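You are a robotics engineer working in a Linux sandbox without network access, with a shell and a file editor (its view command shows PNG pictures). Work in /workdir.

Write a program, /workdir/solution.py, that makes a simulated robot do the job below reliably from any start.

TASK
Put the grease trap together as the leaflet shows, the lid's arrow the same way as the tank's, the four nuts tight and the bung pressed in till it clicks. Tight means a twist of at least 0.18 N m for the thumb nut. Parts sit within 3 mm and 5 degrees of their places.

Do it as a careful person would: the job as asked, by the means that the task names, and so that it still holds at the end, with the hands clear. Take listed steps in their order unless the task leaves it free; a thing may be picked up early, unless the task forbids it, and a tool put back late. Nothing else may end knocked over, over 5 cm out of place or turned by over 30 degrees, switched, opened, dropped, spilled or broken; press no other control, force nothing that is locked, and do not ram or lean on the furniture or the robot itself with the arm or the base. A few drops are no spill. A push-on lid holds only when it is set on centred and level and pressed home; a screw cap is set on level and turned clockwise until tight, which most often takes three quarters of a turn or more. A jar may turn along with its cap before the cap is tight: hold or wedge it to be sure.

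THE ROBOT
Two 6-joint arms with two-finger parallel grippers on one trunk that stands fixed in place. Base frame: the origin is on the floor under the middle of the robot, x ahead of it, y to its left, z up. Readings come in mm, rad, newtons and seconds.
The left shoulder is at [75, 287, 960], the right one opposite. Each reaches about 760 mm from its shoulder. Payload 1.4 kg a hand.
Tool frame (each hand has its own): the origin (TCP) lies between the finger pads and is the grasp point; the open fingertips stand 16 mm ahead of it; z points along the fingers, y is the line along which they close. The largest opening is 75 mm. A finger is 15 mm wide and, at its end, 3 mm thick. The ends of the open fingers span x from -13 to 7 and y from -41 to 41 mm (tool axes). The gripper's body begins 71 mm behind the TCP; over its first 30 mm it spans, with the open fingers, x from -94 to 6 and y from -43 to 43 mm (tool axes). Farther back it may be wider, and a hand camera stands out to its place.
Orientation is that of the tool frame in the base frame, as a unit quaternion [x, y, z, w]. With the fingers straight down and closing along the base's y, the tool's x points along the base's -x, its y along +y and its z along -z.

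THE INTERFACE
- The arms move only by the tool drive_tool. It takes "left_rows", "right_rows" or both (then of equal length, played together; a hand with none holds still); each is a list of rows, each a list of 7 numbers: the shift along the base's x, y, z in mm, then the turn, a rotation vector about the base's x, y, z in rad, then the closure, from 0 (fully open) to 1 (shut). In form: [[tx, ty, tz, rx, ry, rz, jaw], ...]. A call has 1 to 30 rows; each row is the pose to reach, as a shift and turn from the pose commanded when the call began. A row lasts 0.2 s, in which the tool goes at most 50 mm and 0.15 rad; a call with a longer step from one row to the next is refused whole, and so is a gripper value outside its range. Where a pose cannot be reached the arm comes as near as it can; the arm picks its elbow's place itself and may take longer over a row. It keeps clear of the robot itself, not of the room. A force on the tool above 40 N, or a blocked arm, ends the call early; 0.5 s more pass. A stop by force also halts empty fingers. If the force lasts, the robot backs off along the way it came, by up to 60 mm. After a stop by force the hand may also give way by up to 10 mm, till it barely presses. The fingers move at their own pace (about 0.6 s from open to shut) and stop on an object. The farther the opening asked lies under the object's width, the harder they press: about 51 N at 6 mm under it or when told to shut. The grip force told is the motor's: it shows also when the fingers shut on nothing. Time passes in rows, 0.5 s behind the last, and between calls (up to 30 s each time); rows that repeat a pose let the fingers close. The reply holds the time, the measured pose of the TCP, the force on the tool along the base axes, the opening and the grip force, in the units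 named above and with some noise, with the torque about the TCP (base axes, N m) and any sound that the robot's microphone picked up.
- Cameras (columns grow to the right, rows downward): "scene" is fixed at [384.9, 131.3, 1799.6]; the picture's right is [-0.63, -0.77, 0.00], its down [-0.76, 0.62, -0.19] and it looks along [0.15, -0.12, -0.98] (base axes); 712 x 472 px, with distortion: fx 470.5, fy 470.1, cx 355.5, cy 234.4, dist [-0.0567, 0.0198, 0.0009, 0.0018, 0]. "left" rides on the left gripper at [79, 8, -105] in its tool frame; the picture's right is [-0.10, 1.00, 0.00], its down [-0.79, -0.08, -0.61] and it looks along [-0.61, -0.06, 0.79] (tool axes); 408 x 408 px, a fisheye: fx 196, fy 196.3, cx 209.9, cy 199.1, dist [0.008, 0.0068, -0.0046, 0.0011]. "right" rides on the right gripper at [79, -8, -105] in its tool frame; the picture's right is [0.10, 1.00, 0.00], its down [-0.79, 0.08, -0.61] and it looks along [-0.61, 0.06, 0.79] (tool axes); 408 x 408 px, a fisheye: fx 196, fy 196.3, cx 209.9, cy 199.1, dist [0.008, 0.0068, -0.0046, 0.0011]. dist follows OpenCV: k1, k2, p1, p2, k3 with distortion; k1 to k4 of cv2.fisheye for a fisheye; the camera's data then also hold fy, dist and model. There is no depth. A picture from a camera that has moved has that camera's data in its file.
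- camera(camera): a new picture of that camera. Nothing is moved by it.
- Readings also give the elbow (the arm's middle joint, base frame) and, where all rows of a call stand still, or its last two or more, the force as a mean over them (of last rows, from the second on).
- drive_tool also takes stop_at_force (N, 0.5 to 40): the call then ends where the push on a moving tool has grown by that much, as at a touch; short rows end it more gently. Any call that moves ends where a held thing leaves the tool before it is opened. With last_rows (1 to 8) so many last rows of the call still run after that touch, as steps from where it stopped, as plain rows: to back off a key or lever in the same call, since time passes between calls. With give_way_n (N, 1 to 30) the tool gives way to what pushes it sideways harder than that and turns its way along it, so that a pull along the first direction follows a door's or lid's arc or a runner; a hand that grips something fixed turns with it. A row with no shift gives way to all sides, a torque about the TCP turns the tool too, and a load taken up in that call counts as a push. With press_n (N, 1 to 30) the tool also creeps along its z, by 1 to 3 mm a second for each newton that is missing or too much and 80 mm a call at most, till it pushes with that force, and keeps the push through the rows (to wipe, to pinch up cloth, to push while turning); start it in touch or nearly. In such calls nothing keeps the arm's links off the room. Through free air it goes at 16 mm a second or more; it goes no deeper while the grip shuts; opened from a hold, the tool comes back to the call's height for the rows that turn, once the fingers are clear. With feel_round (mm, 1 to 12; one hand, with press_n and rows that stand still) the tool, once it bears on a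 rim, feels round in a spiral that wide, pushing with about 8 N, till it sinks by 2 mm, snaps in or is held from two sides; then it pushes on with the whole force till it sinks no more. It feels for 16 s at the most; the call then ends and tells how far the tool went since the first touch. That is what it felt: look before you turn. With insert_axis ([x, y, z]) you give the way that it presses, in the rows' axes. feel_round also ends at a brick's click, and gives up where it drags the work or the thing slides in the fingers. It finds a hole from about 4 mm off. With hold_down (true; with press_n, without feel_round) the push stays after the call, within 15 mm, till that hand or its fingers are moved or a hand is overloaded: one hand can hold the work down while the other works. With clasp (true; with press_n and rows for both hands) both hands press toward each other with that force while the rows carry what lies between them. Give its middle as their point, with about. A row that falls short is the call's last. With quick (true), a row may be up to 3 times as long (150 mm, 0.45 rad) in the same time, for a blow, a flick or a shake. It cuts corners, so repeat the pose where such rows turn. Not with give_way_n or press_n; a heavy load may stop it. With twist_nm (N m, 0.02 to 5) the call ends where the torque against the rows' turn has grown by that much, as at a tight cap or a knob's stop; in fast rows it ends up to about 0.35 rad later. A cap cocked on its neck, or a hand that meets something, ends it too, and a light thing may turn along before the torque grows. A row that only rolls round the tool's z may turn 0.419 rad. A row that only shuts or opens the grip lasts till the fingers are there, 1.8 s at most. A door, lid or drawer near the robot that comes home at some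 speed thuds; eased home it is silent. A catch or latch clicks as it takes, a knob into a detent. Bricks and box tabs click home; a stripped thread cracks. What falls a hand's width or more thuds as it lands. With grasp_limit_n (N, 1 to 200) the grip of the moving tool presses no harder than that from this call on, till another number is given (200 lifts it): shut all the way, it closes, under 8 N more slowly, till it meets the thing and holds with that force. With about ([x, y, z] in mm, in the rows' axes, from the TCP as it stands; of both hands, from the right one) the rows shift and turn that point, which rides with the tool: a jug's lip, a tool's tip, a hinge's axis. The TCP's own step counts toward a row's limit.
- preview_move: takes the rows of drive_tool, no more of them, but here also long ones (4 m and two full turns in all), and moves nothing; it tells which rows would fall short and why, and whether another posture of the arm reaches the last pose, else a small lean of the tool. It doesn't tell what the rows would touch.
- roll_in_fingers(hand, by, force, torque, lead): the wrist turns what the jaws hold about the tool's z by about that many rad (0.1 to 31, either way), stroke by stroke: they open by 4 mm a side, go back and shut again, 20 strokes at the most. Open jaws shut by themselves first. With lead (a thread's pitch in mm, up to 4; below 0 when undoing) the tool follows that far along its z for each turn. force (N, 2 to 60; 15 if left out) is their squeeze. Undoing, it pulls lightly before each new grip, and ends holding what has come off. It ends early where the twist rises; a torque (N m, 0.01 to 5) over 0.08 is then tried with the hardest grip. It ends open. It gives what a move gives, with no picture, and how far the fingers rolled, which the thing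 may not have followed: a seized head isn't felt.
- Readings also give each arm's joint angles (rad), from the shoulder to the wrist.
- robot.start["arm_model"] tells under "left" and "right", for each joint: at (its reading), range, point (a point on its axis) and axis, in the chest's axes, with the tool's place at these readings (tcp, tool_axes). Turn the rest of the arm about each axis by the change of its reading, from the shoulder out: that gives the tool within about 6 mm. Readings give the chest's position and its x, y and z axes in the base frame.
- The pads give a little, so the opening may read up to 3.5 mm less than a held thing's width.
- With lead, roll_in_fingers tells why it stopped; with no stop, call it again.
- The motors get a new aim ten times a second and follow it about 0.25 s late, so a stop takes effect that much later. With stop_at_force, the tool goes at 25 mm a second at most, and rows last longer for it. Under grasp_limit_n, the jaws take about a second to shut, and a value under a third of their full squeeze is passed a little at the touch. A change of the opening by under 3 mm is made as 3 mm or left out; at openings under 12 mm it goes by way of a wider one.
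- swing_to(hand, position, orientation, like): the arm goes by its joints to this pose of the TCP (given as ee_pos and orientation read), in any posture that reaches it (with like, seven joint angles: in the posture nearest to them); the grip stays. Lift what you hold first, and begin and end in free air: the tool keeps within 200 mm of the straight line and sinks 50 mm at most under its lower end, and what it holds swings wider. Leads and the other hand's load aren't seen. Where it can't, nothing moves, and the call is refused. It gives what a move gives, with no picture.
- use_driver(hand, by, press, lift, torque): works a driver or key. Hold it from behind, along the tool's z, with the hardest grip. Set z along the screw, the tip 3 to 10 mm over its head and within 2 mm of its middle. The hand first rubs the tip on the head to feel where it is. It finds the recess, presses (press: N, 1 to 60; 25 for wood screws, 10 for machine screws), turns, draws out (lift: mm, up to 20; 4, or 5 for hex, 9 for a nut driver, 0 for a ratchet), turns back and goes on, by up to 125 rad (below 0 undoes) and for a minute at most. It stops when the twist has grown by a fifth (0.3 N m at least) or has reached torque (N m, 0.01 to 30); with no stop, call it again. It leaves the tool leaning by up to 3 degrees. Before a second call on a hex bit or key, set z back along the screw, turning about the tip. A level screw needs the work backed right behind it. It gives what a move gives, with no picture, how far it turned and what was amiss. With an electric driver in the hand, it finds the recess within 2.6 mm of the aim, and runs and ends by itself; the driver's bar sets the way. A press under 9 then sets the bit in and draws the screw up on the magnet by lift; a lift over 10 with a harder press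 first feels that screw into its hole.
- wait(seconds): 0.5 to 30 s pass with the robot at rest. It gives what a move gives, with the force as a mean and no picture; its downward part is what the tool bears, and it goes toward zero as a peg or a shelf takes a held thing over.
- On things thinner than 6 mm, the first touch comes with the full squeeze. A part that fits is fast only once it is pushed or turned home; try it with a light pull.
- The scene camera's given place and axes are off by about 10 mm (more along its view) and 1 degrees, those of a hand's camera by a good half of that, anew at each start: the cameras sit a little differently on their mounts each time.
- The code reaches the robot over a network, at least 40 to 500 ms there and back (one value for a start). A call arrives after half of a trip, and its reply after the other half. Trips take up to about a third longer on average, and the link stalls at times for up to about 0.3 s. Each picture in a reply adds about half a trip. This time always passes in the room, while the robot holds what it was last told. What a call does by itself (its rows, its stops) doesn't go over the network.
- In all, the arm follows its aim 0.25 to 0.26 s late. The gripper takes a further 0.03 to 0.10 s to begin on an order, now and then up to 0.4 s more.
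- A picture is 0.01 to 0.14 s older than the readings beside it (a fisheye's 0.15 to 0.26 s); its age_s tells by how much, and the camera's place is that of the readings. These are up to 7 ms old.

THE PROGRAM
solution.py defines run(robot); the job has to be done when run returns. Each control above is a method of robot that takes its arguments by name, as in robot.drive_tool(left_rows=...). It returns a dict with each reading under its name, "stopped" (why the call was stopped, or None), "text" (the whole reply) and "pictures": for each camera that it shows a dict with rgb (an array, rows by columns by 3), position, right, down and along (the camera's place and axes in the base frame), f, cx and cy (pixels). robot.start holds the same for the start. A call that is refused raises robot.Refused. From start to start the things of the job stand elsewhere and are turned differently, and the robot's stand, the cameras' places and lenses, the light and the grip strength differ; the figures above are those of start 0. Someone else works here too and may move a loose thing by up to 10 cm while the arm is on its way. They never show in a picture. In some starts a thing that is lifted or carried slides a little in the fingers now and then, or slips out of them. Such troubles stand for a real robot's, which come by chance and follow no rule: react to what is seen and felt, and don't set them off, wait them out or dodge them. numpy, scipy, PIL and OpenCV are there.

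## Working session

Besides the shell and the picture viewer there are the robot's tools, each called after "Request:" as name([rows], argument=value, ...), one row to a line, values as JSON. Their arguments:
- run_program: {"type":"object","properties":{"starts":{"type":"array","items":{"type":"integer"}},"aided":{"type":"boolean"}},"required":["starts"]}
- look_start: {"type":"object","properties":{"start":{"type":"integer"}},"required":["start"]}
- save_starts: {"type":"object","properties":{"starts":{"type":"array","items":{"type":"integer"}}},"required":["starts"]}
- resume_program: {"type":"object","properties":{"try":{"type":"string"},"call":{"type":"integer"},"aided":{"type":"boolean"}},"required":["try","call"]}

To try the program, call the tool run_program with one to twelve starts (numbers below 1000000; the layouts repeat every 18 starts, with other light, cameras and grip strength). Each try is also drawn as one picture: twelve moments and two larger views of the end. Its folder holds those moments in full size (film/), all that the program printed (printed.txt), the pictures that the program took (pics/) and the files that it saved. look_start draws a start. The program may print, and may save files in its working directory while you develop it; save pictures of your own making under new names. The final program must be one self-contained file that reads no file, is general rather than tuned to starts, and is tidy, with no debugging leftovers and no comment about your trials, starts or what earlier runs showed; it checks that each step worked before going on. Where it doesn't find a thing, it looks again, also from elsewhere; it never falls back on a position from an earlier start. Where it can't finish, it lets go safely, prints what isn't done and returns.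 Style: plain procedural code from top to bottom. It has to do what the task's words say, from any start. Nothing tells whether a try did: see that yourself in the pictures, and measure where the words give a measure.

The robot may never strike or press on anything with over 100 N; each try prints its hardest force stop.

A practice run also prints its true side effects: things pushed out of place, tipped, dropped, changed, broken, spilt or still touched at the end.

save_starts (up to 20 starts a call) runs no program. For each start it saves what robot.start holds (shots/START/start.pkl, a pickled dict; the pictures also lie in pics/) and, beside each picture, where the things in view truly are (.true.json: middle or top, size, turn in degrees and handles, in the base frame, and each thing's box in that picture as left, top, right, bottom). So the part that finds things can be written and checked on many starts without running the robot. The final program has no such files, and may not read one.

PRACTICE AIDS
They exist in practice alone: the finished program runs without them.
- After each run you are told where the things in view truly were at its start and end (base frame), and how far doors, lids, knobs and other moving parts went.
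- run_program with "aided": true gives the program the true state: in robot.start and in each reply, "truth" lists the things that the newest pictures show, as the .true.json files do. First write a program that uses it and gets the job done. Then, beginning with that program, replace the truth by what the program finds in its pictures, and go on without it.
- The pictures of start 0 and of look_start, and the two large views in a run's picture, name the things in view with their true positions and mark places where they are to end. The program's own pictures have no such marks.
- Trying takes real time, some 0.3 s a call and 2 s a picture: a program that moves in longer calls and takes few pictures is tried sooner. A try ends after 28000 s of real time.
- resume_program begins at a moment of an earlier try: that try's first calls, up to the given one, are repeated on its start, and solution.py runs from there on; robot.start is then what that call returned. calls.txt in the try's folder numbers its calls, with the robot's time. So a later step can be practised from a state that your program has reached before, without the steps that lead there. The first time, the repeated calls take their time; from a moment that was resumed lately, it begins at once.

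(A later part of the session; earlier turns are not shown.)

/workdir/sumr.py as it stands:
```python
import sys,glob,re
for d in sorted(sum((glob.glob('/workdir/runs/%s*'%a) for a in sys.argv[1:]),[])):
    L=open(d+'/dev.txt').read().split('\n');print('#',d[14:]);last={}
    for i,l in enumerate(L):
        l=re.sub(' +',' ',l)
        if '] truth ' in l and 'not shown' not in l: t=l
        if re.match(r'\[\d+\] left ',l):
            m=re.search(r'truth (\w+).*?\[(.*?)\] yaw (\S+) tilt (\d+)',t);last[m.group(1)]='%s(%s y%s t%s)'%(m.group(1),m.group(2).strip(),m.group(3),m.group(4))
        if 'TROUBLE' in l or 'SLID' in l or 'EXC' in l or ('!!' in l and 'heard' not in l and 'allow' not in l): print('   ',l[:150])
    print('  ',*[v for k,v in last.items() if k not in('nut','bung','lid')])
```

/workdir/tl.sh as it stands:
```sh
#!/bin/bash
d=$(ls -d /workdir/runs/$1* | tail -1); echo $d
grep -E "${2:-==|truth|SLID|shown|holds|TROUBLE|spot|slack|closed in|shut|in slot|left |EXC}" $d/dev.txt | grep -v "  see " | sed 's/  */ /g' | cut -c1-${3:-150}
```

Request:
run_program(starts=[206,207,208,209,210,211,212,213,214,215,216,217], aided=true)

```text
start 206: the program ran to its end; ended at 1241 s after 815 calls; force stops 0; side effects: none; picture: runs/078_start206/film.png
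truly, at the start (base frame, mm): grease trap tank middle [491.0, 412.0, 818.0], turned -50.0 degrees; perforated screen middle [698.0, 207.0, 797.0], turned -50.0 degrees; arched baffle middle [633.0, 283.0, 798.0], turned -50.0 degrees; low weir middle [665.0, 245.0, 788.0], turned -50.0 degrees; crumb strainer middle [542.0, 173.0, 798.0], turned 40.0 degrees; outlet pipe middle [613.0, 89.0, 792.0], turned -50.0 degrees; trap lid middle [289.0, 584.0, 768.0], turned 40.0 degrees; thumb nut middle [298.0, 412.0, 761.0], turned -50.0 degrees; thumb nut middle [337.0, 366.0, 761.0], turned -50.0 degrees; thumb nut middle [376.0, 321.0, 761.0], turned -50.0 degrees; thumb nut middle [415.0, 275.0, 761.0], turned -50.0 degrees; inspection bung middle [454.0, 229.0, 765.0], turned -50.0 degrees; white parts board middle [459.0, 385.0, 754.0], turned -50.0 degrees; tart middle [200.0, 741.0, 754.0], turned -168.0 degrees
truly, at the end (base frame, mm): grease trap tank middle [491.0, 412.0, 818.0], turned -50.0 degrees; trap lid middle [490.0, 412.0, 881.0], turned -50.0 degrees; thumb nut middle [365.0, 446.0, 880.0], turned -20.0 degrees; thumb nut middle [504.0, 282.0, 880.0], turned -46.0 degrees; thumb nut middle [617.0, 377.0, 880.0], turned -147.0 degrees; thumb nut middle [478.0, 542.0, 880.0], turned -25.0 degrees; inspection bung middle [542.0, 351.0, 877.0], turned -5.0 degrees; white parts board middle [459.0, 385.0, 754.0], turned -50.0 degrees; tart middle [200.0, 741.0, 754.0], turned -168.0 degrees
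nut 4: tightened with 0.32 N m
nut 3: tightened with 0.53 N m
nut 2: tightened with 0.45 N m
nut 1: tightened with 0.44 N m
The grease trap is put together.

start 207: the program ran to its end; ended at 1800 s after 1220 calls; force stops 0; side effects: none; picture: runs/078_start207/film.png
truly, at the start (base frame, mm): grease trap tank middle [569.0, -61.0, 818.0], turned -93.0 degrees; perforated screen middle [579.0, -352.0, 797.0], turned -93.0 degrees; arched baffle middle [584.0, -252.0, 798.0], turned -93.0 degrees; low weir middle [581.0, -302.0, 788.0], turned -93.0 degrees; crumb strainer middle [442.0, -270.0, 798.0], turned -3.0 degrees; outlet pipe middle [436.0, -380.0, 792.0], turned -93.0 degrees; trap lid middle [541.0, 202.0, 768.0], turned -3.0 degrees; thumb nut middle [429.0, 71.0, 761.0], turned -93.0 degrees; thumb nut middle [426.0, 11.0, 761.0], turned -93.0 degrees; thumb nut middle [423.0, -49.0, 761.0], turned -93.0 degrees; thumb nut middle [420.0, -109.0, 761.0], turned -93.0 degrees; inspection bung middle [417.0, -169.0, 765.0], turned -93.0 degrees; white parts board middle [527.0, -59.0, 754.0], turned -93.0 degrees
truly, at the end (base frame, mm): grease trap tank middle [569.0, -37.0, 818.0], turned -95.0 degrees; trap lid middle [570.0, -37.0, 881.0], turned -95.0 degrees; thumb nut middle [505.0, 77.0, 880.0], turned -142.0 degrees; thumb nut middle [486.0, -138.0, 880.0], turned 162.0 degrees; thumb nut middle [633.0, -151.0, 880.0], turned -150.0 degrees; thumb nut middle [653.0, 64.0, 880.0], turned 160.0 degrees; inspection bung middle [563.0, -117.0, 877.0], turned -97.0 degrees
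nut 4: tightened with 0.50 N m
nut 3: tightened with 0.46 N m
nut 2: tightened with 0.51 N m
nut 1: tightened with 0.50 N m
bung: the bung does not click in
The grease trap is put together.

start 208: the program ran to its end; ended at 1418 s after 799 calls; force stops 0; side effects: none; picture: runs/078_start208/film.png
truly, at the start (base frame, mm): grease trap tank middle [462.0, 369.0, 818.0], turned -41.0 degrees; perforated screen middle [698.0, 198.0, 797.0], turned -41.0 degrees; arched baffle middle [622.0, 263.0, 798.0], turned -41.0 degrees; low weir middle [660.0, 231.0, 788.0], turned -41.0 degrees; crumb strainer middle [549.0, 140.0, 798.0], turned 49.0 degrees; outlet pipe middle [633.0, 69.0, 792.0], turned -41.0 degrees; trap lid middle [236.0, 508.0, 768.0], turned 49.0 degrees; thumb nut middle [272.0, 339.0, 761.0], turned -41.0 degrees; thumb nut middle [317.0, 300.0, 761.0], turned -41.0 degrees; thumb nut middle [363.0, 261.0, 761.0], turned -41.0 degrees; thumb nut middle [408.0, 222.0, 761.0], turned -41.0 degrees; inspection bung middle [454.0, 182.0, 765.0], turned -41.0 degrees; white parts board middle [435.0, 337.0, 754.0], turned -41.0 degrees
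truly, at the end (base frame, mm): grease trap tank middle [462.0, 369.0, 818.0], turned -41.0 degrees; trap lid middle [462.0, 370.0, 881.0], turned -41.0 degrees; thumb nut middle [332.0, 384.0, 880.0], turned -12.0 degrees; thumb nut middle [495.0, 242.0, 880.0], turned 23.0 degrees; thumb nut middle [592.0, 355.0, 880.0], turned -40.0 degrees; thumb nut middle [429.0, 496.0, 880.0], turned -43.0 degrees; inspection bung middle [523.0, 318.0, 877.0], turned -101.0 degrees; white parts board middle [435.0, 337.0, 754.0], turned -41.0 degrees; grease trap leaflet middle [599.0, 611.0, 873.0], turned -38.0 degrees; tart middle [200.0, 741.0, 754.0], turned -168.0 degrees
far left nut: the left arm was stopped: stopped in row 13 (left hand): the held thing left the tool; the commanded pose is now the measured one
nut 4: tightened with 0.45 N m
nut 3: tightened with 0.36 N m
nut 2: tightened with 0.33 N m
nut 1: tightened with 0.45 N m
The grease trap is put together.

start 209: the program ran to its end; ended at 1397 s after 791 calls; force stops 0; side effects: none; picture: runs/078_start209/film.png
truly, at the start (base frame, mm): grease trap tank middle [445.0, -15.0, 818.0], turned -87.0 degrees; perforated screen middle [486.0, -303.0, 797.0], turned -87.0 degrees; arched baffle middle [480.0, -203.0, 798.0], turned -87.0 degrees; low weir middle [483.0, -253.0, 788.0], turned -87.0 degrees; crumb strainer middle [341.0, -237.0, 798.0], turned 3.0 degrees; outlet pipe middle [347.0, -346.0, 792.0], turned -87.0 degrees; trap lid middle [388.0, 244.0, 768.0], turned 3.0 degrees; thumb nut middle [291.0, 101.0, 761.0], turned -87.0 degrees; thumb nut middle [295.0, 41.0, 761.0], turned -87.0 degrees; thumb nut middle [298.0, -19.0, 761.0], turned -87.0 degrees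; thumb nut middle [302.0, -79.0, 761.0], turned -87.0 degrees; inspection bung middle [305.0, -138.0, 765.0], turned -87.0 degrees; white parts board middle [403.0, -18.0, 754.0], turned -87.0 degrees
truly, at the end (base frame, mm): grease trap tank middle [445.0, -15.0, 818.0], turned -87.0 degrees; trap lid middle [445.0, -16.0, 881.0], turned -87.0 degrees; thumb nut middle [524.0, -119.0, 880.0], turned -174.0 degrees; thumb nut middle [376.0, -127.0, 880.0], turned 167.0 degrees; thumb nut middle [365.0, 89.0, 880.0], turned -86.0 degrees; thumb nut middle [513.0, 96.0, 880.0], turned -71.0 degrees; inspection bung middle [450.0, -96.0, 877.0], turned -72.0 degrees; tart middle [516.0, 433.0, 754.0], turned 147.0 degrees; tart middle [516.0, 516.0, 754.0], turned 90.0 degrees; tart middle [600.0, 433.0, 754.0], turned -99.0 degrees; pizza box left front ear middle [481.0, 664.0, 741.0], turned to -0.0 degrees (shut 90.0, open 0.0); baking tray middle [600.0, 474.0, 744.0], turned 90.0 degrees; tart middle [600.0, 516.0, 754.0], turned -156.0 degrees
truly, parts that move: pizza box left front ear turns from 90 (shut) to 0 (open) degrees: -0 at the start, -0 to -0 on the way, -0 at the end
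nut 4: tightened with 0.28 N m
nut 1: tightened with 0.49 N m
nut 2: tightened with 0.59 N m
nut 3: tightened with 0.46 N m
The grease trap is put together.

start 210: the program ran to its end; ended at 1429 s after 824 calls; force stops 0; side effects: none; picture: runs/078_start210/film.png
truly, at the start (base frame, mm): grease trap tank middle [466.0, 373.0, 818.0], turned -50.0 degrees; perforated screen middle [671.0, 166.0, 797.0], turned -50.0 degrees; arched baffle middle [606.0, 243.0, 798.0], turned -50.0 degrees; low weir middle [638.0, 205.0, 788.0], turned -50.0 degrees; crumb strainer middle [514.0, 133.0, 798.0], turned 40.0 degrees; outlet pipe middle [585.0, 49.0, 792.0], turned -50.0 degrees; trap lid middle [266.0, 547.0, 768.0], turned 40.0 degrees; thumb nut middle [273.0, 375.0, 761.0], turned -50.0 degrees; thumb nut middle [312.0, 329.0, 761.0], turned -50.0 degrees; thumb nut middle [350.0, 283.0, 761.0], turned -50.0 degrees; thumb nut middle [389.0, 237.0, 761.0], turned -50.0 degrees; inspection bung middle [427.0, 191.0, 765.0], turned -50.0 degrees; white parts board middle [434.0, 346.0, 754.0], turned -50.0 degrees
truly, at the end (base frame, mm): grease trap tank middle [466.0, 373.0, 818.0], turned -50.0 degrees; trap lid middle [466.0, 374.0, 881.0], turned -50.0 degrees; thumb nut middle [340.0, 409.0, 880.0], turned -22.0 degrees; thumb nut middle [478.0, 243.0, 880.0], turned -66.0 degrees; thumb nut middle [592.0, 338.0, 880.0], turned -55.0 degrees; thumb nut middle [453.0, 504.0, 880.0], turned 43.0 degrees; inspection bung middle [518.0, 312.0, 877.0], turned -94.0 degrees; white parts board middle [434.0, 346.0, 754.0], turned -50.0 degrees; tart middle [200.0, 741.0, 754.0], turned -168.0 degrees
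lid: the lid has moved
nut 4: tightened with 0.51 N m
nut 3: tightened with 0.43 N m
nut 2: tightened with 0.24 N m
nut 1: tightened with 0.36 N m
The grease trap is put together.

start 211: the program ran to its end; ended at 1419 s after 858 calls; force stops 0; side effects: none; picture: runs/078_start211/film.png
truly, at the start (base frame, mm): grease trap tank middle [452.0, 374.0, 818.0], turned -43.0 degrees; perforated screen middle [681.0, 195.0, 797.0], turned -43.0 degrees; arched baffle middle [608.0, 263.0, 798.0], turned -43.0 degrees; low weir middle [644.0, 229.0, 788.0], turned -43.0 degrees; crumb strainer middle [531.0, 142.0, 798.0], turned 47.0 degrees; outlet pipe middle [612.0, 68.0, 792.0], turned -43.0 degrees; trap lid middle [230.0, 520.0, 768.0], turned 47.0 degrees; thumb nut middle [260.0, 350.0, 761.0], turned -43.0 degrees; thumb nut middle [304.0, 310.0, 761.0], turned -43.0 degrees; thumb nut middle [348.0, 269.0, 761.0], turned -43.0 degrees; thumb nut middle [393.0, 228.0, 761.0], turned -43.0 degrees; inspection bung middle [437.0, 188.0, 765.0], turned -43.0 degrees; white parts board middle [423.0, 343.0, 754.0], turned -43.0 degrees
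truly, at the end (base frame, mm): grease trap tank middle [451.0, 374.0, 818.0], turned -43.0 degrees; trap lid middle [452.0, 373.0, 881.0], turned -43.0 degrees; thumb nut middle [322.0, 393.0, 880.0], turned -5.0 degrees; thumb nut middle [481.0, 246.0, 880.0], turned -66.0 degrees; thumb nut middle [581.0, 355.0, 880.0], turned -131.0 degrees; thumb nut middle [422.0, 501.0, 880.0], turned -14.0 degrees; inspection bung middle [511.0, 319.0, 877.0], turned 77.0 degrees; white parts board middle [423.0, 343.0, 754.0], turned -43.0 degrees; tart middle [200.0, 741.0, 754.0], turned -168.0 degrees
strainer: the strainer has moved
nut 4: tightened with 0.43 N m
far right nut: the fingers do not get to their grip
nut 3: tightened with 0.51 N m
nut 2: tightened with 0.42 N m
nut 1: tightened with 0.57 N m
The grease trap is put together.

start 212: the program ran to its end; ended at 1407 s after 886 calls; force stops 0; side effects: none; picture: runs/078_start212/film.png
truly, at the start (base frame, mm): grease trap tank middle [472.0, 393.0, 818.0], turned -37.0 degrees; perforated screen middle [719.0, 240.0, 797.0], turned -37.0 degrees; arched baffle middle [638.0, 299.0, 798.0], turned -37.0 degrees; low weir middle [679.0, 270.0, 788.0], turned -37.0 degrees; crumb strainer middle [575.0, 171.0, 798.0], turned 53.0 degrees; outlet pipe middle [663.0, 106.0, 792.0], turned -37.0 degrees; trap lid middle [236.0, 516.0, 768.0], turned 53.0 degrees; thumb nut middle [284.0, 350.0, 761.0], turned -37.0 degrees; thumb nut middle [332.0, 314.0, 761.0], turned -37.0 degrees; thumb nut middle [380.0, 278.0, 761.0], turned -37.0 degrees; thumb nut middle [428.0, 242.0, 761.0], turned -37.0 degrees; inspection bung middle [476.0, 207.0, 765.0], turned -37.0 degrees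; white parts board middle [447.0, 360.0, 754.0], turned -37.0 degrees; tart middle [200.0, 741.0, 754.0], turned -168.0 degrees
truly, at the end (base frame, mm): grease trap tank middle [471.0, 393.0, 818.0], turned -37.0 degrees; trap lid middle [471.0, 392.0, 881.0], turned -37.0 degrees; thumb nut middle [340.0, 398.0, 880.0], turned -31.0 degrees; thumb nut middle [513.0, 269.0, 880.0], turned -54.0 degrees; thumb nut middle [429.0, 517.0, 880.0], turned -24.0 degrees; thumb nut middle [602.0, 388.0, 880.0], turned -81.0 degrees; inspection bung middle [535.0, 345.0, 877.0], turned -7.0 degrees; white parts board middle [446.0, 359.0, 754.0], turned -37.0 degrees
nut 3: tightened with 0.49 N m
nut 4: tightened with 0.43 N m
nut 2: tightened with 0.44 N m
nut 1: tightened with 0.37 N m
The grease trap is put together.

start 213: the program ran to its end; ended at 1573 s after 802 calls; force stops 0; side effects: none; picture: runs/078_start213/film.png
truly, at the start (base frame, mm): grease trap tank middle [451.0, 365.0, 818.0], turned -46.0 degrees; perforated screen middle [670.0, 173.0, 797.0], turned -46.0 degrees; arched baffle middle [601.0, 245.0, 798.0], turned -46.0 degrees; low weir middle [636.0, 209.0, 788.0], turned -46.0 degrees; crumb strainer middle [517.0, 129.0, 798.0], turned 44.0 degrees; outlet pipe middle [594.0, 50.0, 792.0], turned -46.0 degrees; trap lid middle [239.0, 524.0, 768.0], turned 44.0 degrees; thumb nut middle [259.0, 352.0, 761.0], turned -46.0 degrees; thumb nut middle [300.0, 309.0, 761.0], turned -46.0 degrees; thumb nut middle [342.0, 266.0, 761.0], turned -46.0 degrees; thumb nut middle [384.0, 223.0, 761.0], turned -46.0 degrees; inspection bung middle [426.0, 180.0, 765.0], turned -46.0 degrees; white parts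 board middle [421.0, 336.0, 754.0], turned -46.0 degrees
truly, at the end (base frame, mm): grease trap tank middle [451.0, 365.0, 818.0], turned -46.0 degrees; trap lid middle [450.0, 364.0, 881.0], turned -46.0 degrees; thumb nut middle [323.0, 391.0, 880.0], turned -15.0 degrees; thumb nut middle [473.0, 235.0, 880.0], turned -56.0 degrees; thumb nut middle [579.0, 338.0, 880.0], turned -47.0 degrees; thumb nut middle [429.0, 494.0, 880.0], turned -12.0 degrees; inspection bung middle [506.0, 306.0, 877.0], turned 74.0 degrees; white parts board middle [421.0, 335.0, 754.0], turned -46.0 degrees; tart middle [200.0, 741.0, 754.0], turned -168.0 degrees
nut 4: tightened with 0.55 N m
nut 3: tightened with 0.40 N m
nut 2: tightened with 0.30 N m
nut 1: tightened with 0.40 N m
The grease trap is put together.

start 214: the program ran to its end; ended at 1260 s after 749 calls; force stops 0; side effects: none; picture: runs/078_start214/film.png
truly, at the start (base frame, mm): grease trap tank middle [489.0, 391.0, 818.0], turned -48.0 degrees; perforated screen middle [702.0, 193.0, 797.0], turned -48.0 degrees; arched baffle middle [635.0, 267.0, 798.0], turned -48.0 degrees; low weir middle [668.0, 230.0, 788.0], turned -48.0 degrees; crumb strainer middle [547.0, 154.0, 798.0], turned 42.0 degrees; outlet pipe middle [621.0, 72.0, 792.0], turned -48.0 degrees; trap lid middle [281.0, 556.0, 768.0], turned 42.0 degrees; thumb nut middle [296.0, 385.0, 761.0], turned -48.0 degrees; thumb nut middle [336.0, 340.0, 761.0], turned -48.0 degrees; thumb nut middle [377.0, 296.0, 761.0], turned -48.0 degrees; thumb nut middle [417.0, 252.0, 761.0], turned -48.0 degrees; inspection bung middle [458.0, 207.0, 765.0], turned -48.0 degrees; white parts board middle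 [458.0, 363.0, 754.0], turned -48.0 degrees; tart middle [200.0, 741.0, 754.0], turned -168.0 degrees; grease trap leaflet middle [620.0, 603.0, 873.0], turned -43.0 degrees
truly, at the end (base frame, mm): grease trap tank middle [488.0, 391.0, 818.0], turned -48.0 degrees; trap lid middle [488.0, 391.0, 881.0], turned -48.0 degrees; thumb nut middle [506.0, 261.0, 880.0], turned -48.0 degrees; thumb nut middle [361.0, 421.0, 880.0], turned -39.0 degrees; thumb nut middle [616.0, 361.0, 880.0], turned -106.0 degrees; thumb nut middle [470.0, 521.0, 880.0], turned -23.0 degrees; inspection bung middle [542.0, 331.0, 877.0], turned -18.0 degrees; white parts board middle [458.0, 363.0, 754.0], turned -48.0 degrees; tart middle [200.0, 741.0, 754.0], turned -168.0 degrees; grease trap leaflet middle [620.0, 603.0, 873.0], turned -43.0 degrees
nut 4: tightened with 0.30 N m
nut 3: tightened with 0.50 N m
nut 1: tightened with 0.48 N m
nut 2: tightened with 0.44 N m
The grease trap is put together.

start 215: the program ran to its end; ended at 1284 s after 731 calls; force stops 0; side effects: none; picture: runs/078_start215/film.png
truly, at the start (base frame, mm): grease trap tank middle [450.0, 365.0, 818.0], turned -42.0 degrees; perforated screen middle [682.0, 190.0, 797.0], turned -42.0 degrees; arched baffle middle [608.0, 256.0, 798.0], turned -42.0 degrees; low weir middle [645.0, 223.0, 788.0], turned -42.0 degrees; crumb strainer middle [533.0, 134.0, 798.0], turned 48.0 degrees; outlet pipe middle [615.0, 61.0, 792.0], turned -42.0 degrees; trap lid middle [226.0, 507.0, 768.0], turned 48.0 degrees; thumb nut middle [259.0, 338.0, 761.0], turned -42.0 degrees; thumb nut middle [303.0, 298.0, 761.0], turned -42.0 degrees; thumb nut middle [348.0, 258.0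, 761.0], turned -42.0 degrees; thumb nut middle [393.0, 218.0, 761.0], turned -42.0 degrees; inspection bung middle [438.0, 178.0, 765.0], turned -42.0 degrees; white parts board middle [422.0, 333.0, 754.0], turned -42.0 degrees; tart middle [200.0, 741.0, 754.0], turned -168.0 degrees
truly, at the end (base frame, mm): grease trap tank middle [450.0, 365.0, 818.0], turned -42.0 degrees; trap lid middle [449.0, 365.0, 881.0], turned -42.0 degrees; thumb nut middle [320.0, 382.0, 880.0], turned -12.0 degrees; thumb nut middle [481.0, 238.0, 880.0], turned -123.0 degrees; thumb nut middle [579.0, 348.0, 880.0], turned -42.0 degrees; thumb nut middle [418.0, 492.0, 880.0], turned 2.0 degrees; inspection bung middle [509.0, 311.0, 877.0], turned 94.0 degrees; white parts board middle [422.0, 333.0, 754.0], turned -42.0 degrees; tart middle [200.0, 741.0, 754.0], turned -168.0 degrees
nut 4: tightened with 0.60 N m
nut 3: tightened with 0.40 N m
nut 2: tightened with 0.38 N m
nut 1: tightened with 0.53 N m
The grease trap is put together.

start 216: the program ran to its end; ended at 1401 s after 922 calls; force stops 0; side effects: none; picture: runs/078_start216/film.png
truly, at the start (base frame, mm): grease trap tank middle [565.0, -80.0, 818.0], turned -93.0 degrees; perforated screen middle [576.0, -371.0, 797.0], turned -93.0 degrees; arched baffle middle [580.0, -271.0, 798.0], turned -93.0 degrees; low weir middle [578.0, -321.0, 788.0], turned -93.0 degrees; crumb strainer middle [438.0, -290.0, 798.0], turned -3.0 degrees; outlet pipe middle [433.0, -400.0, 792.0], turned -93.0 degrees; trap lid middle [534.0, 183.0, 768.0], turned -3.0 degrees; thumb nut middle [423.0, 51.0, 761.0], turned -93.0 degrees; thumb nut middle [421.0, -9.0, 761.0], turned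 -93.0 degrees; thumb nut middle [418.0, -69.0, 761.0], turned -93.0 degrees; thumb nut middle [415.0, -129.0, 761.0], turned -93.0 degrees; inspection bung middle [413.0, -189.0, 765.0], turned -93.0 degrees; white parts board middle [523.0, -78.0, 754.0], turned -93.0 degrees
truly, at the end (base frame, mm): grease trap tank middle [564.0, -67.0, 818.0], turned -93.0 degrees; trap lid middle [565.0, -68.0, 881.0], turned -93.0 degrees; thumb nut middle [496.0, 45.0, 880.0], turned -149.0 degrees; thumb nut middle [485.0, -171.0, 880.0], turned 138.0 degrees; thumb nut middle [632.0, -178.0, 880.0], turned -178.0 degrees; thumb nut middle [643.0, 37.0, 880.0], turned 166.0 degrees; inspection bung middle [561.0, -148.0, 877.0], turned -93.0 degrees
nut 4: tightened with 0.64 N m
nut 3: tightened with 0.66 N m
nut 2: tightened with 0.74 N m
nut 1: tightened with 0.60 N m
The grease trap is put together.

start 217: the program ran to its end; ended at 1221 s after 756 calls; force stops 0; side effects: none; picture: runs/078_start217/film.png
truly, at the start (base frame, mm): grease trap tank middle [463.0, 373.0, 818.0], turned -46.0 degrees; perforated screen middle [682.0, 182.0, 797.0], turned -46.0 degrees; arched baffle middle [613.0, 254.0, 798.0], turned -46.0 degrees; low weir middle [648.0, 218.0, 788.0], turned -46.0 degrees; crumb strainer middle [529.0, 137.0, 798.0], turned 44.0 degrees; outlet pipe middle [606.0, 59.0, 792.0], turned -46.0 degrees; trap lid middle [250.0, 531.0, 768.0], turned 44.0 degrees; thumb nut middle [270.0, 360.0, 761.0], turned -46.0 degrees; thumb nut middle [312.0, 317.0, 761.0], turned -46.0 degrees; thumb nut middle [354.0, 274.0, 761.0], turned -46.0 degrees; thumb nut middle [396.0, 231.0, 761.0], turned -46.0 degrees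; inspection bung middle [438.0, 188.0, 765.0], turned -46.0 degrees; white parts board middle [433.0, 344.0, 754.0], turned -46.0 degrees
truly, at the end (base frame, mm): grease trap tank middle [463.0, 373.0, 818.0], turned -46.0 degrees; trap lid middle [464.0, 373.0, 881.0], turned -46.0 degrees; thumb nut middle [334.0, 399.0, 880.0], turned -38.0 degrees; thumb nut middle [485.0, 244.0, 880.0], turned -112.0 degrees; thumb nut middle [440.0, 502.0, 880.0], turned -81.0 degrees; thumb nut middle [591.0, 347.0, 880.0], turned -77.0 degrees; inspection bung middle [519.0, 316.0, 877.0], turned -91.0 degrees; white parts board middle [433.0, 344.0, 754.0], turned -46.0 degrees; tart middle [200.0, 741.0, 754.0], turned -168.0 degrees
nut 3: tightened with 0.39 N m
nut 4: tightened with 0.44 N m
nut 2: tightened with 0.45 N m
nut 1: tightened with 0.48 N m
The grease trap is put together.
```

```bash
cd /workdir && export OMP_NUM_THREADS=1 OPENBLAS_NUM_THREADS=1 && diff -rq src src_ctx15; python3 sumr.py 078 | cut -c1-220 | head -80
```

```text
# 078_start206
    [151] SLID [-0.4 -0. 1.9 -0.2 -0.7 -0.2]
   screen(-35.5 -0.3 18. y0.00 t0) baffle(9.9 0.9 18. y0.00 t0) weir(56. 1.3 18. y0.00 t0) strainer(-72.3 -0.7 18. y180.00 t0) pipe(84.4 1. 18. y-30.00 t0)
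# 078_start207
    [150] SLID [-0. -6.2 0.1 -1.1 -0. -0.1]
    [236] SLID [-2.8 -1.3 0.7 -1.8 2.1 -0. ]
    [1116] TROUBLE bung the bung does not click in
   screen(-35.2 0.1 18. y0.00 t0) baffle(9.5 0.6 18. y0.00 t0) weir(54.8 -0.2 18. y0.00 t0) strainer(-72.8 -1.2 18. y0.00 t0) pipe(83.9 0.3 18. y-30.00 t0)
# 078_start208
    [112] SLID [-0.1 -5.6 -3.3 -5. 0. -0. ]
    [375] !! stopped in row 13 (left hand): the held thing left the tool; the commanded pose is now the measured one
    [375] TROUBLE far left nut the left arm was stopped: stopped in row 13 (left hand): the held thing left the tool; the commanded pose is now the measur
   screen(-34.8 -1.1 18. y0.00 t0) baffle(10.6 -0. 18. y0.00 t0) weir(55.3 0.4 18. y0.00 t0) strainer(-73. 0.1 18. y180.00 t0) pipe(84.4 0.5 18. y-15.00 t0)
# 078_start209
    [245] SLID [ 0.7 -0.1 -4.6 0. -0.5 -0.1]
    [287] SLID [-0.4 -0.1 -5.8 0.2 1.2 -0. ]
   screen(-35.1 -1.2 18. y0.00 t0) baffle(10. 0.5 18. y0.00 t0) weir(55.1 1.1 18. y0.00 t0) strainer(-73.1 -0.2 18. y0.00 t0) pipe(84.1 -0.4 18. y106.00 t0)
# 078_start210
    [32] SLID [0. 1.5 5.3 0.2 0. 0.1]
    [236] TROUBLE lid the lid has moved
   screen(-34.8 0.5 18. y0.00 t0) baffle(9.9 0.9 18. y0.00 t0) weir(54.7 -0.2 18. y0.00 t0) strainer(-73.1 -0. 18. y180.00 t0) pipe(83.7 0.2 18. y-30.00 t0)
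# 078_start211
    [157] TROUBLE strainer the strainer has moved
    [450] TROUBLE far right nut the fingers do not get to their grip
   screen(-34.7 -0.9 18. y0.00 t0) baffle(9.2 0.4 18. y0.00 t0) weir(55.2 0.9 18. y0.00 t0) strainer(-72.2 -1.7 18. y180.00 t0) pipe(83.5 -0.1 18. y-15.00 t0)
# 078_start212
    [84] SLID [-0. 0.8 -7.3 0.7 -0. -0. ]
   screen(-35.6 0.7 18. y0.00 t0) baffle(9.2 -0.6 18. y0.00 t0) weir(55. 0.1 18. y0.00 t0) strainer(-75. -0.2 18. y181.00 t0) pipe(83.6 0.4 18. y30.00 t0)
# 078_start213
    [171] SLID [ 0.2 -0.4 -2. -0.3 -0.1 -0.2]
    [273] SLID [ 0.4 -0.1 -5.3 0.3 -1. -0.1]
   screen(-35.3 -0.6 18. y0.00 t0) baffle(9.9 0.2 18. y0.00 t0) weir(55.1 1. 18. y0.00 t0) strainer(-72.1 -1.3 18. y180.00 t0) pipe(84.9 0.1 18. y-15.00 t0)
# 078_start214
   screen(-35.4 -0.4 18. y0.00 t0) baffle(9.9 0.5 18. y0.00 t0) weir(54.5 0.7 18. y1.00 t0) strainer(-74.3 -1.8 18. y180.00 t0) pipe(84.2 0.9 18. y-30.00 t0)
# 078_start215
   screen(-34.8 -1.7 18. y0.00 t0) baffle(9.9 -0.5 18. y0.00 t0) weir(55.2 -0.1 18. y0.00 t0) strainer(-72.2 1. 18. y181.00 t0) pipe(84.3 0.5 18. y-15.00 t0)
# 078_start216
   screen(-35.9 -1.2 18. y0.00 t0) baffle(10.2 0.1 18. y0.00 t0) weir(55.1 0.5 18. y0.00 t0) strainer(-73.3 -0. 18. y0.00 t0) pipe(83.5 0.1 18. y-31.00 t0)
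# 078_start217
   screen(-35.3 -0.6 18. y0.00 t0) baffle(10.6 0.9 18. y0.00 t0) weir(55.1 1. 18. y0.00 t0) strainer(-72.8 -0.6 18. y180.00 t0) pipe(83.5 0. 18. y-15.00 t0)
```

```bash
cd /workdir && cat build.py && wc -l src/*.py && ./tl.sh 078_start208 "TROUBLE|truth nut|== " | cut -c1-200 | head -60
```

```text
"""build.py final | build.py dev/x.py [run call]"""
import sys,glob,base64,zlib
src=''.join(open(f).read() for f in sorted(glob.glob('/workdir/src/[a-z]_*.py')))
if sys.argv[1]=='final':
    src=''.join(l for l in src.splitlines(True) if not l.rstrip().endswith('#dev'))
else:
    src+=open('/workdir/dev/wrap.py').read()+open(sys.argv[1]).read()
    if len(sys.argv)>2:
        d=sorted(glob.glob('/workdir/runs/%s*'%sys.argv[2]))[0];print(d)
        src+='\nRESUME=(%d,%r)\n'%(int(sys.argv[3]),base64.b64encode(zlib.compress(open(d+'/ck_%s.pkl'%sys.argv[3],'rb').read())).decode())
    src+='\nrun=_dev_run(run)\n'
open('/workdir/solution.py','w').write(src);compile(src,'s','exec')
    77 src/a_math.py
   113 src/b_shapes.py
   164 src/c_vision.py
   215 src/d_things.py
   245 src/e_filter.py
   245 src/f_motion.py
   205 src/g_survey.py
   519 src/h_grip.py
   468 src/i_steps.py
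  2251 total
/workdir/runs/078_start208
[0] == done finding the kit t=0 real=8
[0] == done bringing the tank within reach t=0 real=8
[15] == round screen t=33 real=81
[17] == took screen t=36 real=84
[48] == done screen t=95 real=144
[55] == round baffle t=110 real=171
[57] == took baffle t=114 real=174
[91] == done baffle t=182 real=255
[102] == round weir t=202 real=281
[104] == took weir t=206 real=284
[133] == done weir t=269 real=359
[143] == round strainer t=283 real=379
[147] == took strainer t=289 real=384
[167] == done strainer t=317 real=409
[167] == done centring the strainer t=317 real=409
[180] == round pipe t=336 real=428
[184] == took pipe t=342 real=433
[203] == done pipe t=365 real=458
[214] == round lid t=380 real=469
[218] == took lid t=386 real=474
[239] == done lid t=432 real=525
[244] truth nut 4 [ 55.7 -146.4 0. ] yaw 0.00 tilt 0 | belief [ 55.8 -146.6 -0.1] yaw -0.0 tilt 0.1
[251] == round nut 4 t=453 real=550
[255] truth nut 4 [ 57.9 -145.8 36. ] yaw 0.00 tilt 1 | belief [ 57.7 -145.2 35.8] yaw -45.3 tilt 0.9
[255] == took nut 4 t=458 real=554
[258] truth nut 4 [-111.9 72.3 152. ] yaw 46.00 tilt 1 | belief [-111.2 73.7 152. ] yaw 0.5 tilt 0.7
[260] truth nut 4 [-111.2 71.6 132. ] yaw 46.00 tilt 1 | belief [-110.5 73.5 132.4] yaw 0.0 tilt 0.6
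[265] truth nut 4 [-107.6 73.4 137. ] yaw 45.00 tilt 1 | belief [-107.6 75.2 137.4] yaw -0.3 tilt 0.6
[270] truth nut 4 [-108.3 72.8 135. ] yaw 47.00 tilt 0 | belief [-107.7 74.4 135.2] yaw 0.9 tilt 0.2
[272] truth nut 4 [-108.3 72.8 125. ] yaw 46.00 tilt 0 | belief [-107.6 74.7 124.9] yaw -0.0 tilt 0.3
[275] truth nut 4 [-108.3 72.8 125. ] yaw 46.00 tilt 0 | belief [-108.3 74.1 125.4] yaw 0.0 tilt 0.5
[275] == nut placed 0 t=484 real=578
[281] truth nut 4 [-108.3 72.8 125. ] yaw 46.00 tilt 0 | belief [-108.5 74.1 125. ] yaw -0.0 tilt 0.2
[286] truth nut 4 [-108.3 72.8 125. ] yaw -94.00 tilt 0 | belief [-108.6 74.2 124.5] yaw -0.0 tilt 0.2
[290] truth nut 4 [-108.3 72.8 124. ] yaw 127.00 tilt 0 | belief [-108.6 74.2 124. ] yaw -0.1 tilt 0.2
[294] truth nut 4 [-108.3 72.8 124. ] yaw -14.00 tilt 0 | belief [-108.8 74.1 123.3] yaw -0.1 tilt 0.1
[299] truth nut 4 [-108.3 72.8 123. ] yaw 206.00 tilt 0 | belief [-108.9 74.1 122.8] yaw -0.2 tilt 0.0
[303] truth nut 4 [-108.3 72.8 123. ] yaw 67.00 tilt 0 | belief [-108.9 74.2 122.4] yaw -0.2 tilt 0.0
[308] truth nut 4 [-108.3 72.8 123. ] yaw -73.00 tilt 0 | belief [-109. 74.2 121.9] yaw -0.3 tilt 0.1
[312] truth nut 4 [-108.3 72.8 122. ] yaw 146.00 tilt 0 | belief [-109. 74.2 121.6] yaw -0.4 tilt 0.0
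[316] truth nut 4 [-108.3 72.8 122. ] yaw 7.00 tilt 0 | belief [-109.1 74.2 121.1] yaw -0.4 tilt 0.1
[320] truth nut 4 [-108.3 72.8 121. ] yaw -133.00 tilt 0 | belief [-109.1 74.3 120.6] yaw -0.5 tilt 0.1
[324] truth nut 4 [-108.3 72.8 121. ] yaw 87.00 tilt 0 | belief [-109.1 74.3 120.3] yaw -0.5 tilt 0.1
[329] truth nut 4 [-108.3 72.8 121. ] yaw 13.00 tilt 0 | belief [-109.1 74.3 120.1] yaw -0.6 tilt 0.1
[333] truth nut 4 [-108.3 72.8 121. ] yaw -63.00 tilt 0 | belief [-109.1 74.3 120. ] yaw -0.6 tilt 0.2
[337] truth nut 4 [-108.3 72.8 120. ] yaw -137.00 tilt 0 | belief [-109.1 74.3 119.7] yaw -0.6 tilt 0.2
[342] truth nut 4 [-108.3 72.8 120. ] yaw 148.00 tilt 0 | belief [-109.1 74.3 119.7] yaw -0.6 tilt 0.2
[346] truth nut 4 [-108.3 72.8 120. ] yaw 73.00 tilt 0 | belief [-109.1 74.3 119.3] yaw -0.6 tilt 0.2
[351] truth nut 4 [-108.3 72.8 120. ] yaw -2.00 tilt 0 | belief [-109.1 74.3 119. ] yaw -0.6 tilt 0.3
[356] truth nut 4 [-108.3 72.8 120. ] yaw -77.00 tilt 0 | belief [-109.1 74.3 118.9] yaw -0.7 tilt 0.3
[361] truth nut 4 [-108.3 72.8 119. ] yaw 207.00 tilt 0 | belief [-109.1 74.3 118.6] yaw -0.7 tilt 0.3
[365] truth nut 4 [-108.3 72.8 119. ] yaw 132.00 tilt 0 | belief [-109.1 74.3 118.3] yaw -0.7 tilt 0.3
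[370] truth nut 4 [-108.3 72.8 119. ] yaw 57.00 tilt 0 | belief [-109.1 74.3 118.1] yaw -0.7 tilt 0.3
[375] TROUBLE far left nut the left arm was stopped: stopped in row 13 (left hand): the held thing left the tool; the commanded pose is now the measur
[375] == trouble far left nut t=672 real=734
[384] truth nut 4 [-108.3 72.8 119. ] yaw 9.00 tilt 0 | belief [-109.1 74.2 117.9] yaw -0.7 tilt 0.3
[389] truth nut 4 [-108.3 72.8 119. ] yaw -1.00 tilt 0 | belief [-109.1 74.3 118. ] yaw -0.8 tilt 0.3
[394] truth nut 4 [-109. 73.5 119. ] yaw -2.00 tilt 0 | belief [-109.1 74.3 117.9] yaw -0.8 tilt 0.3
[396] == done far left nut t=706 real=756
```

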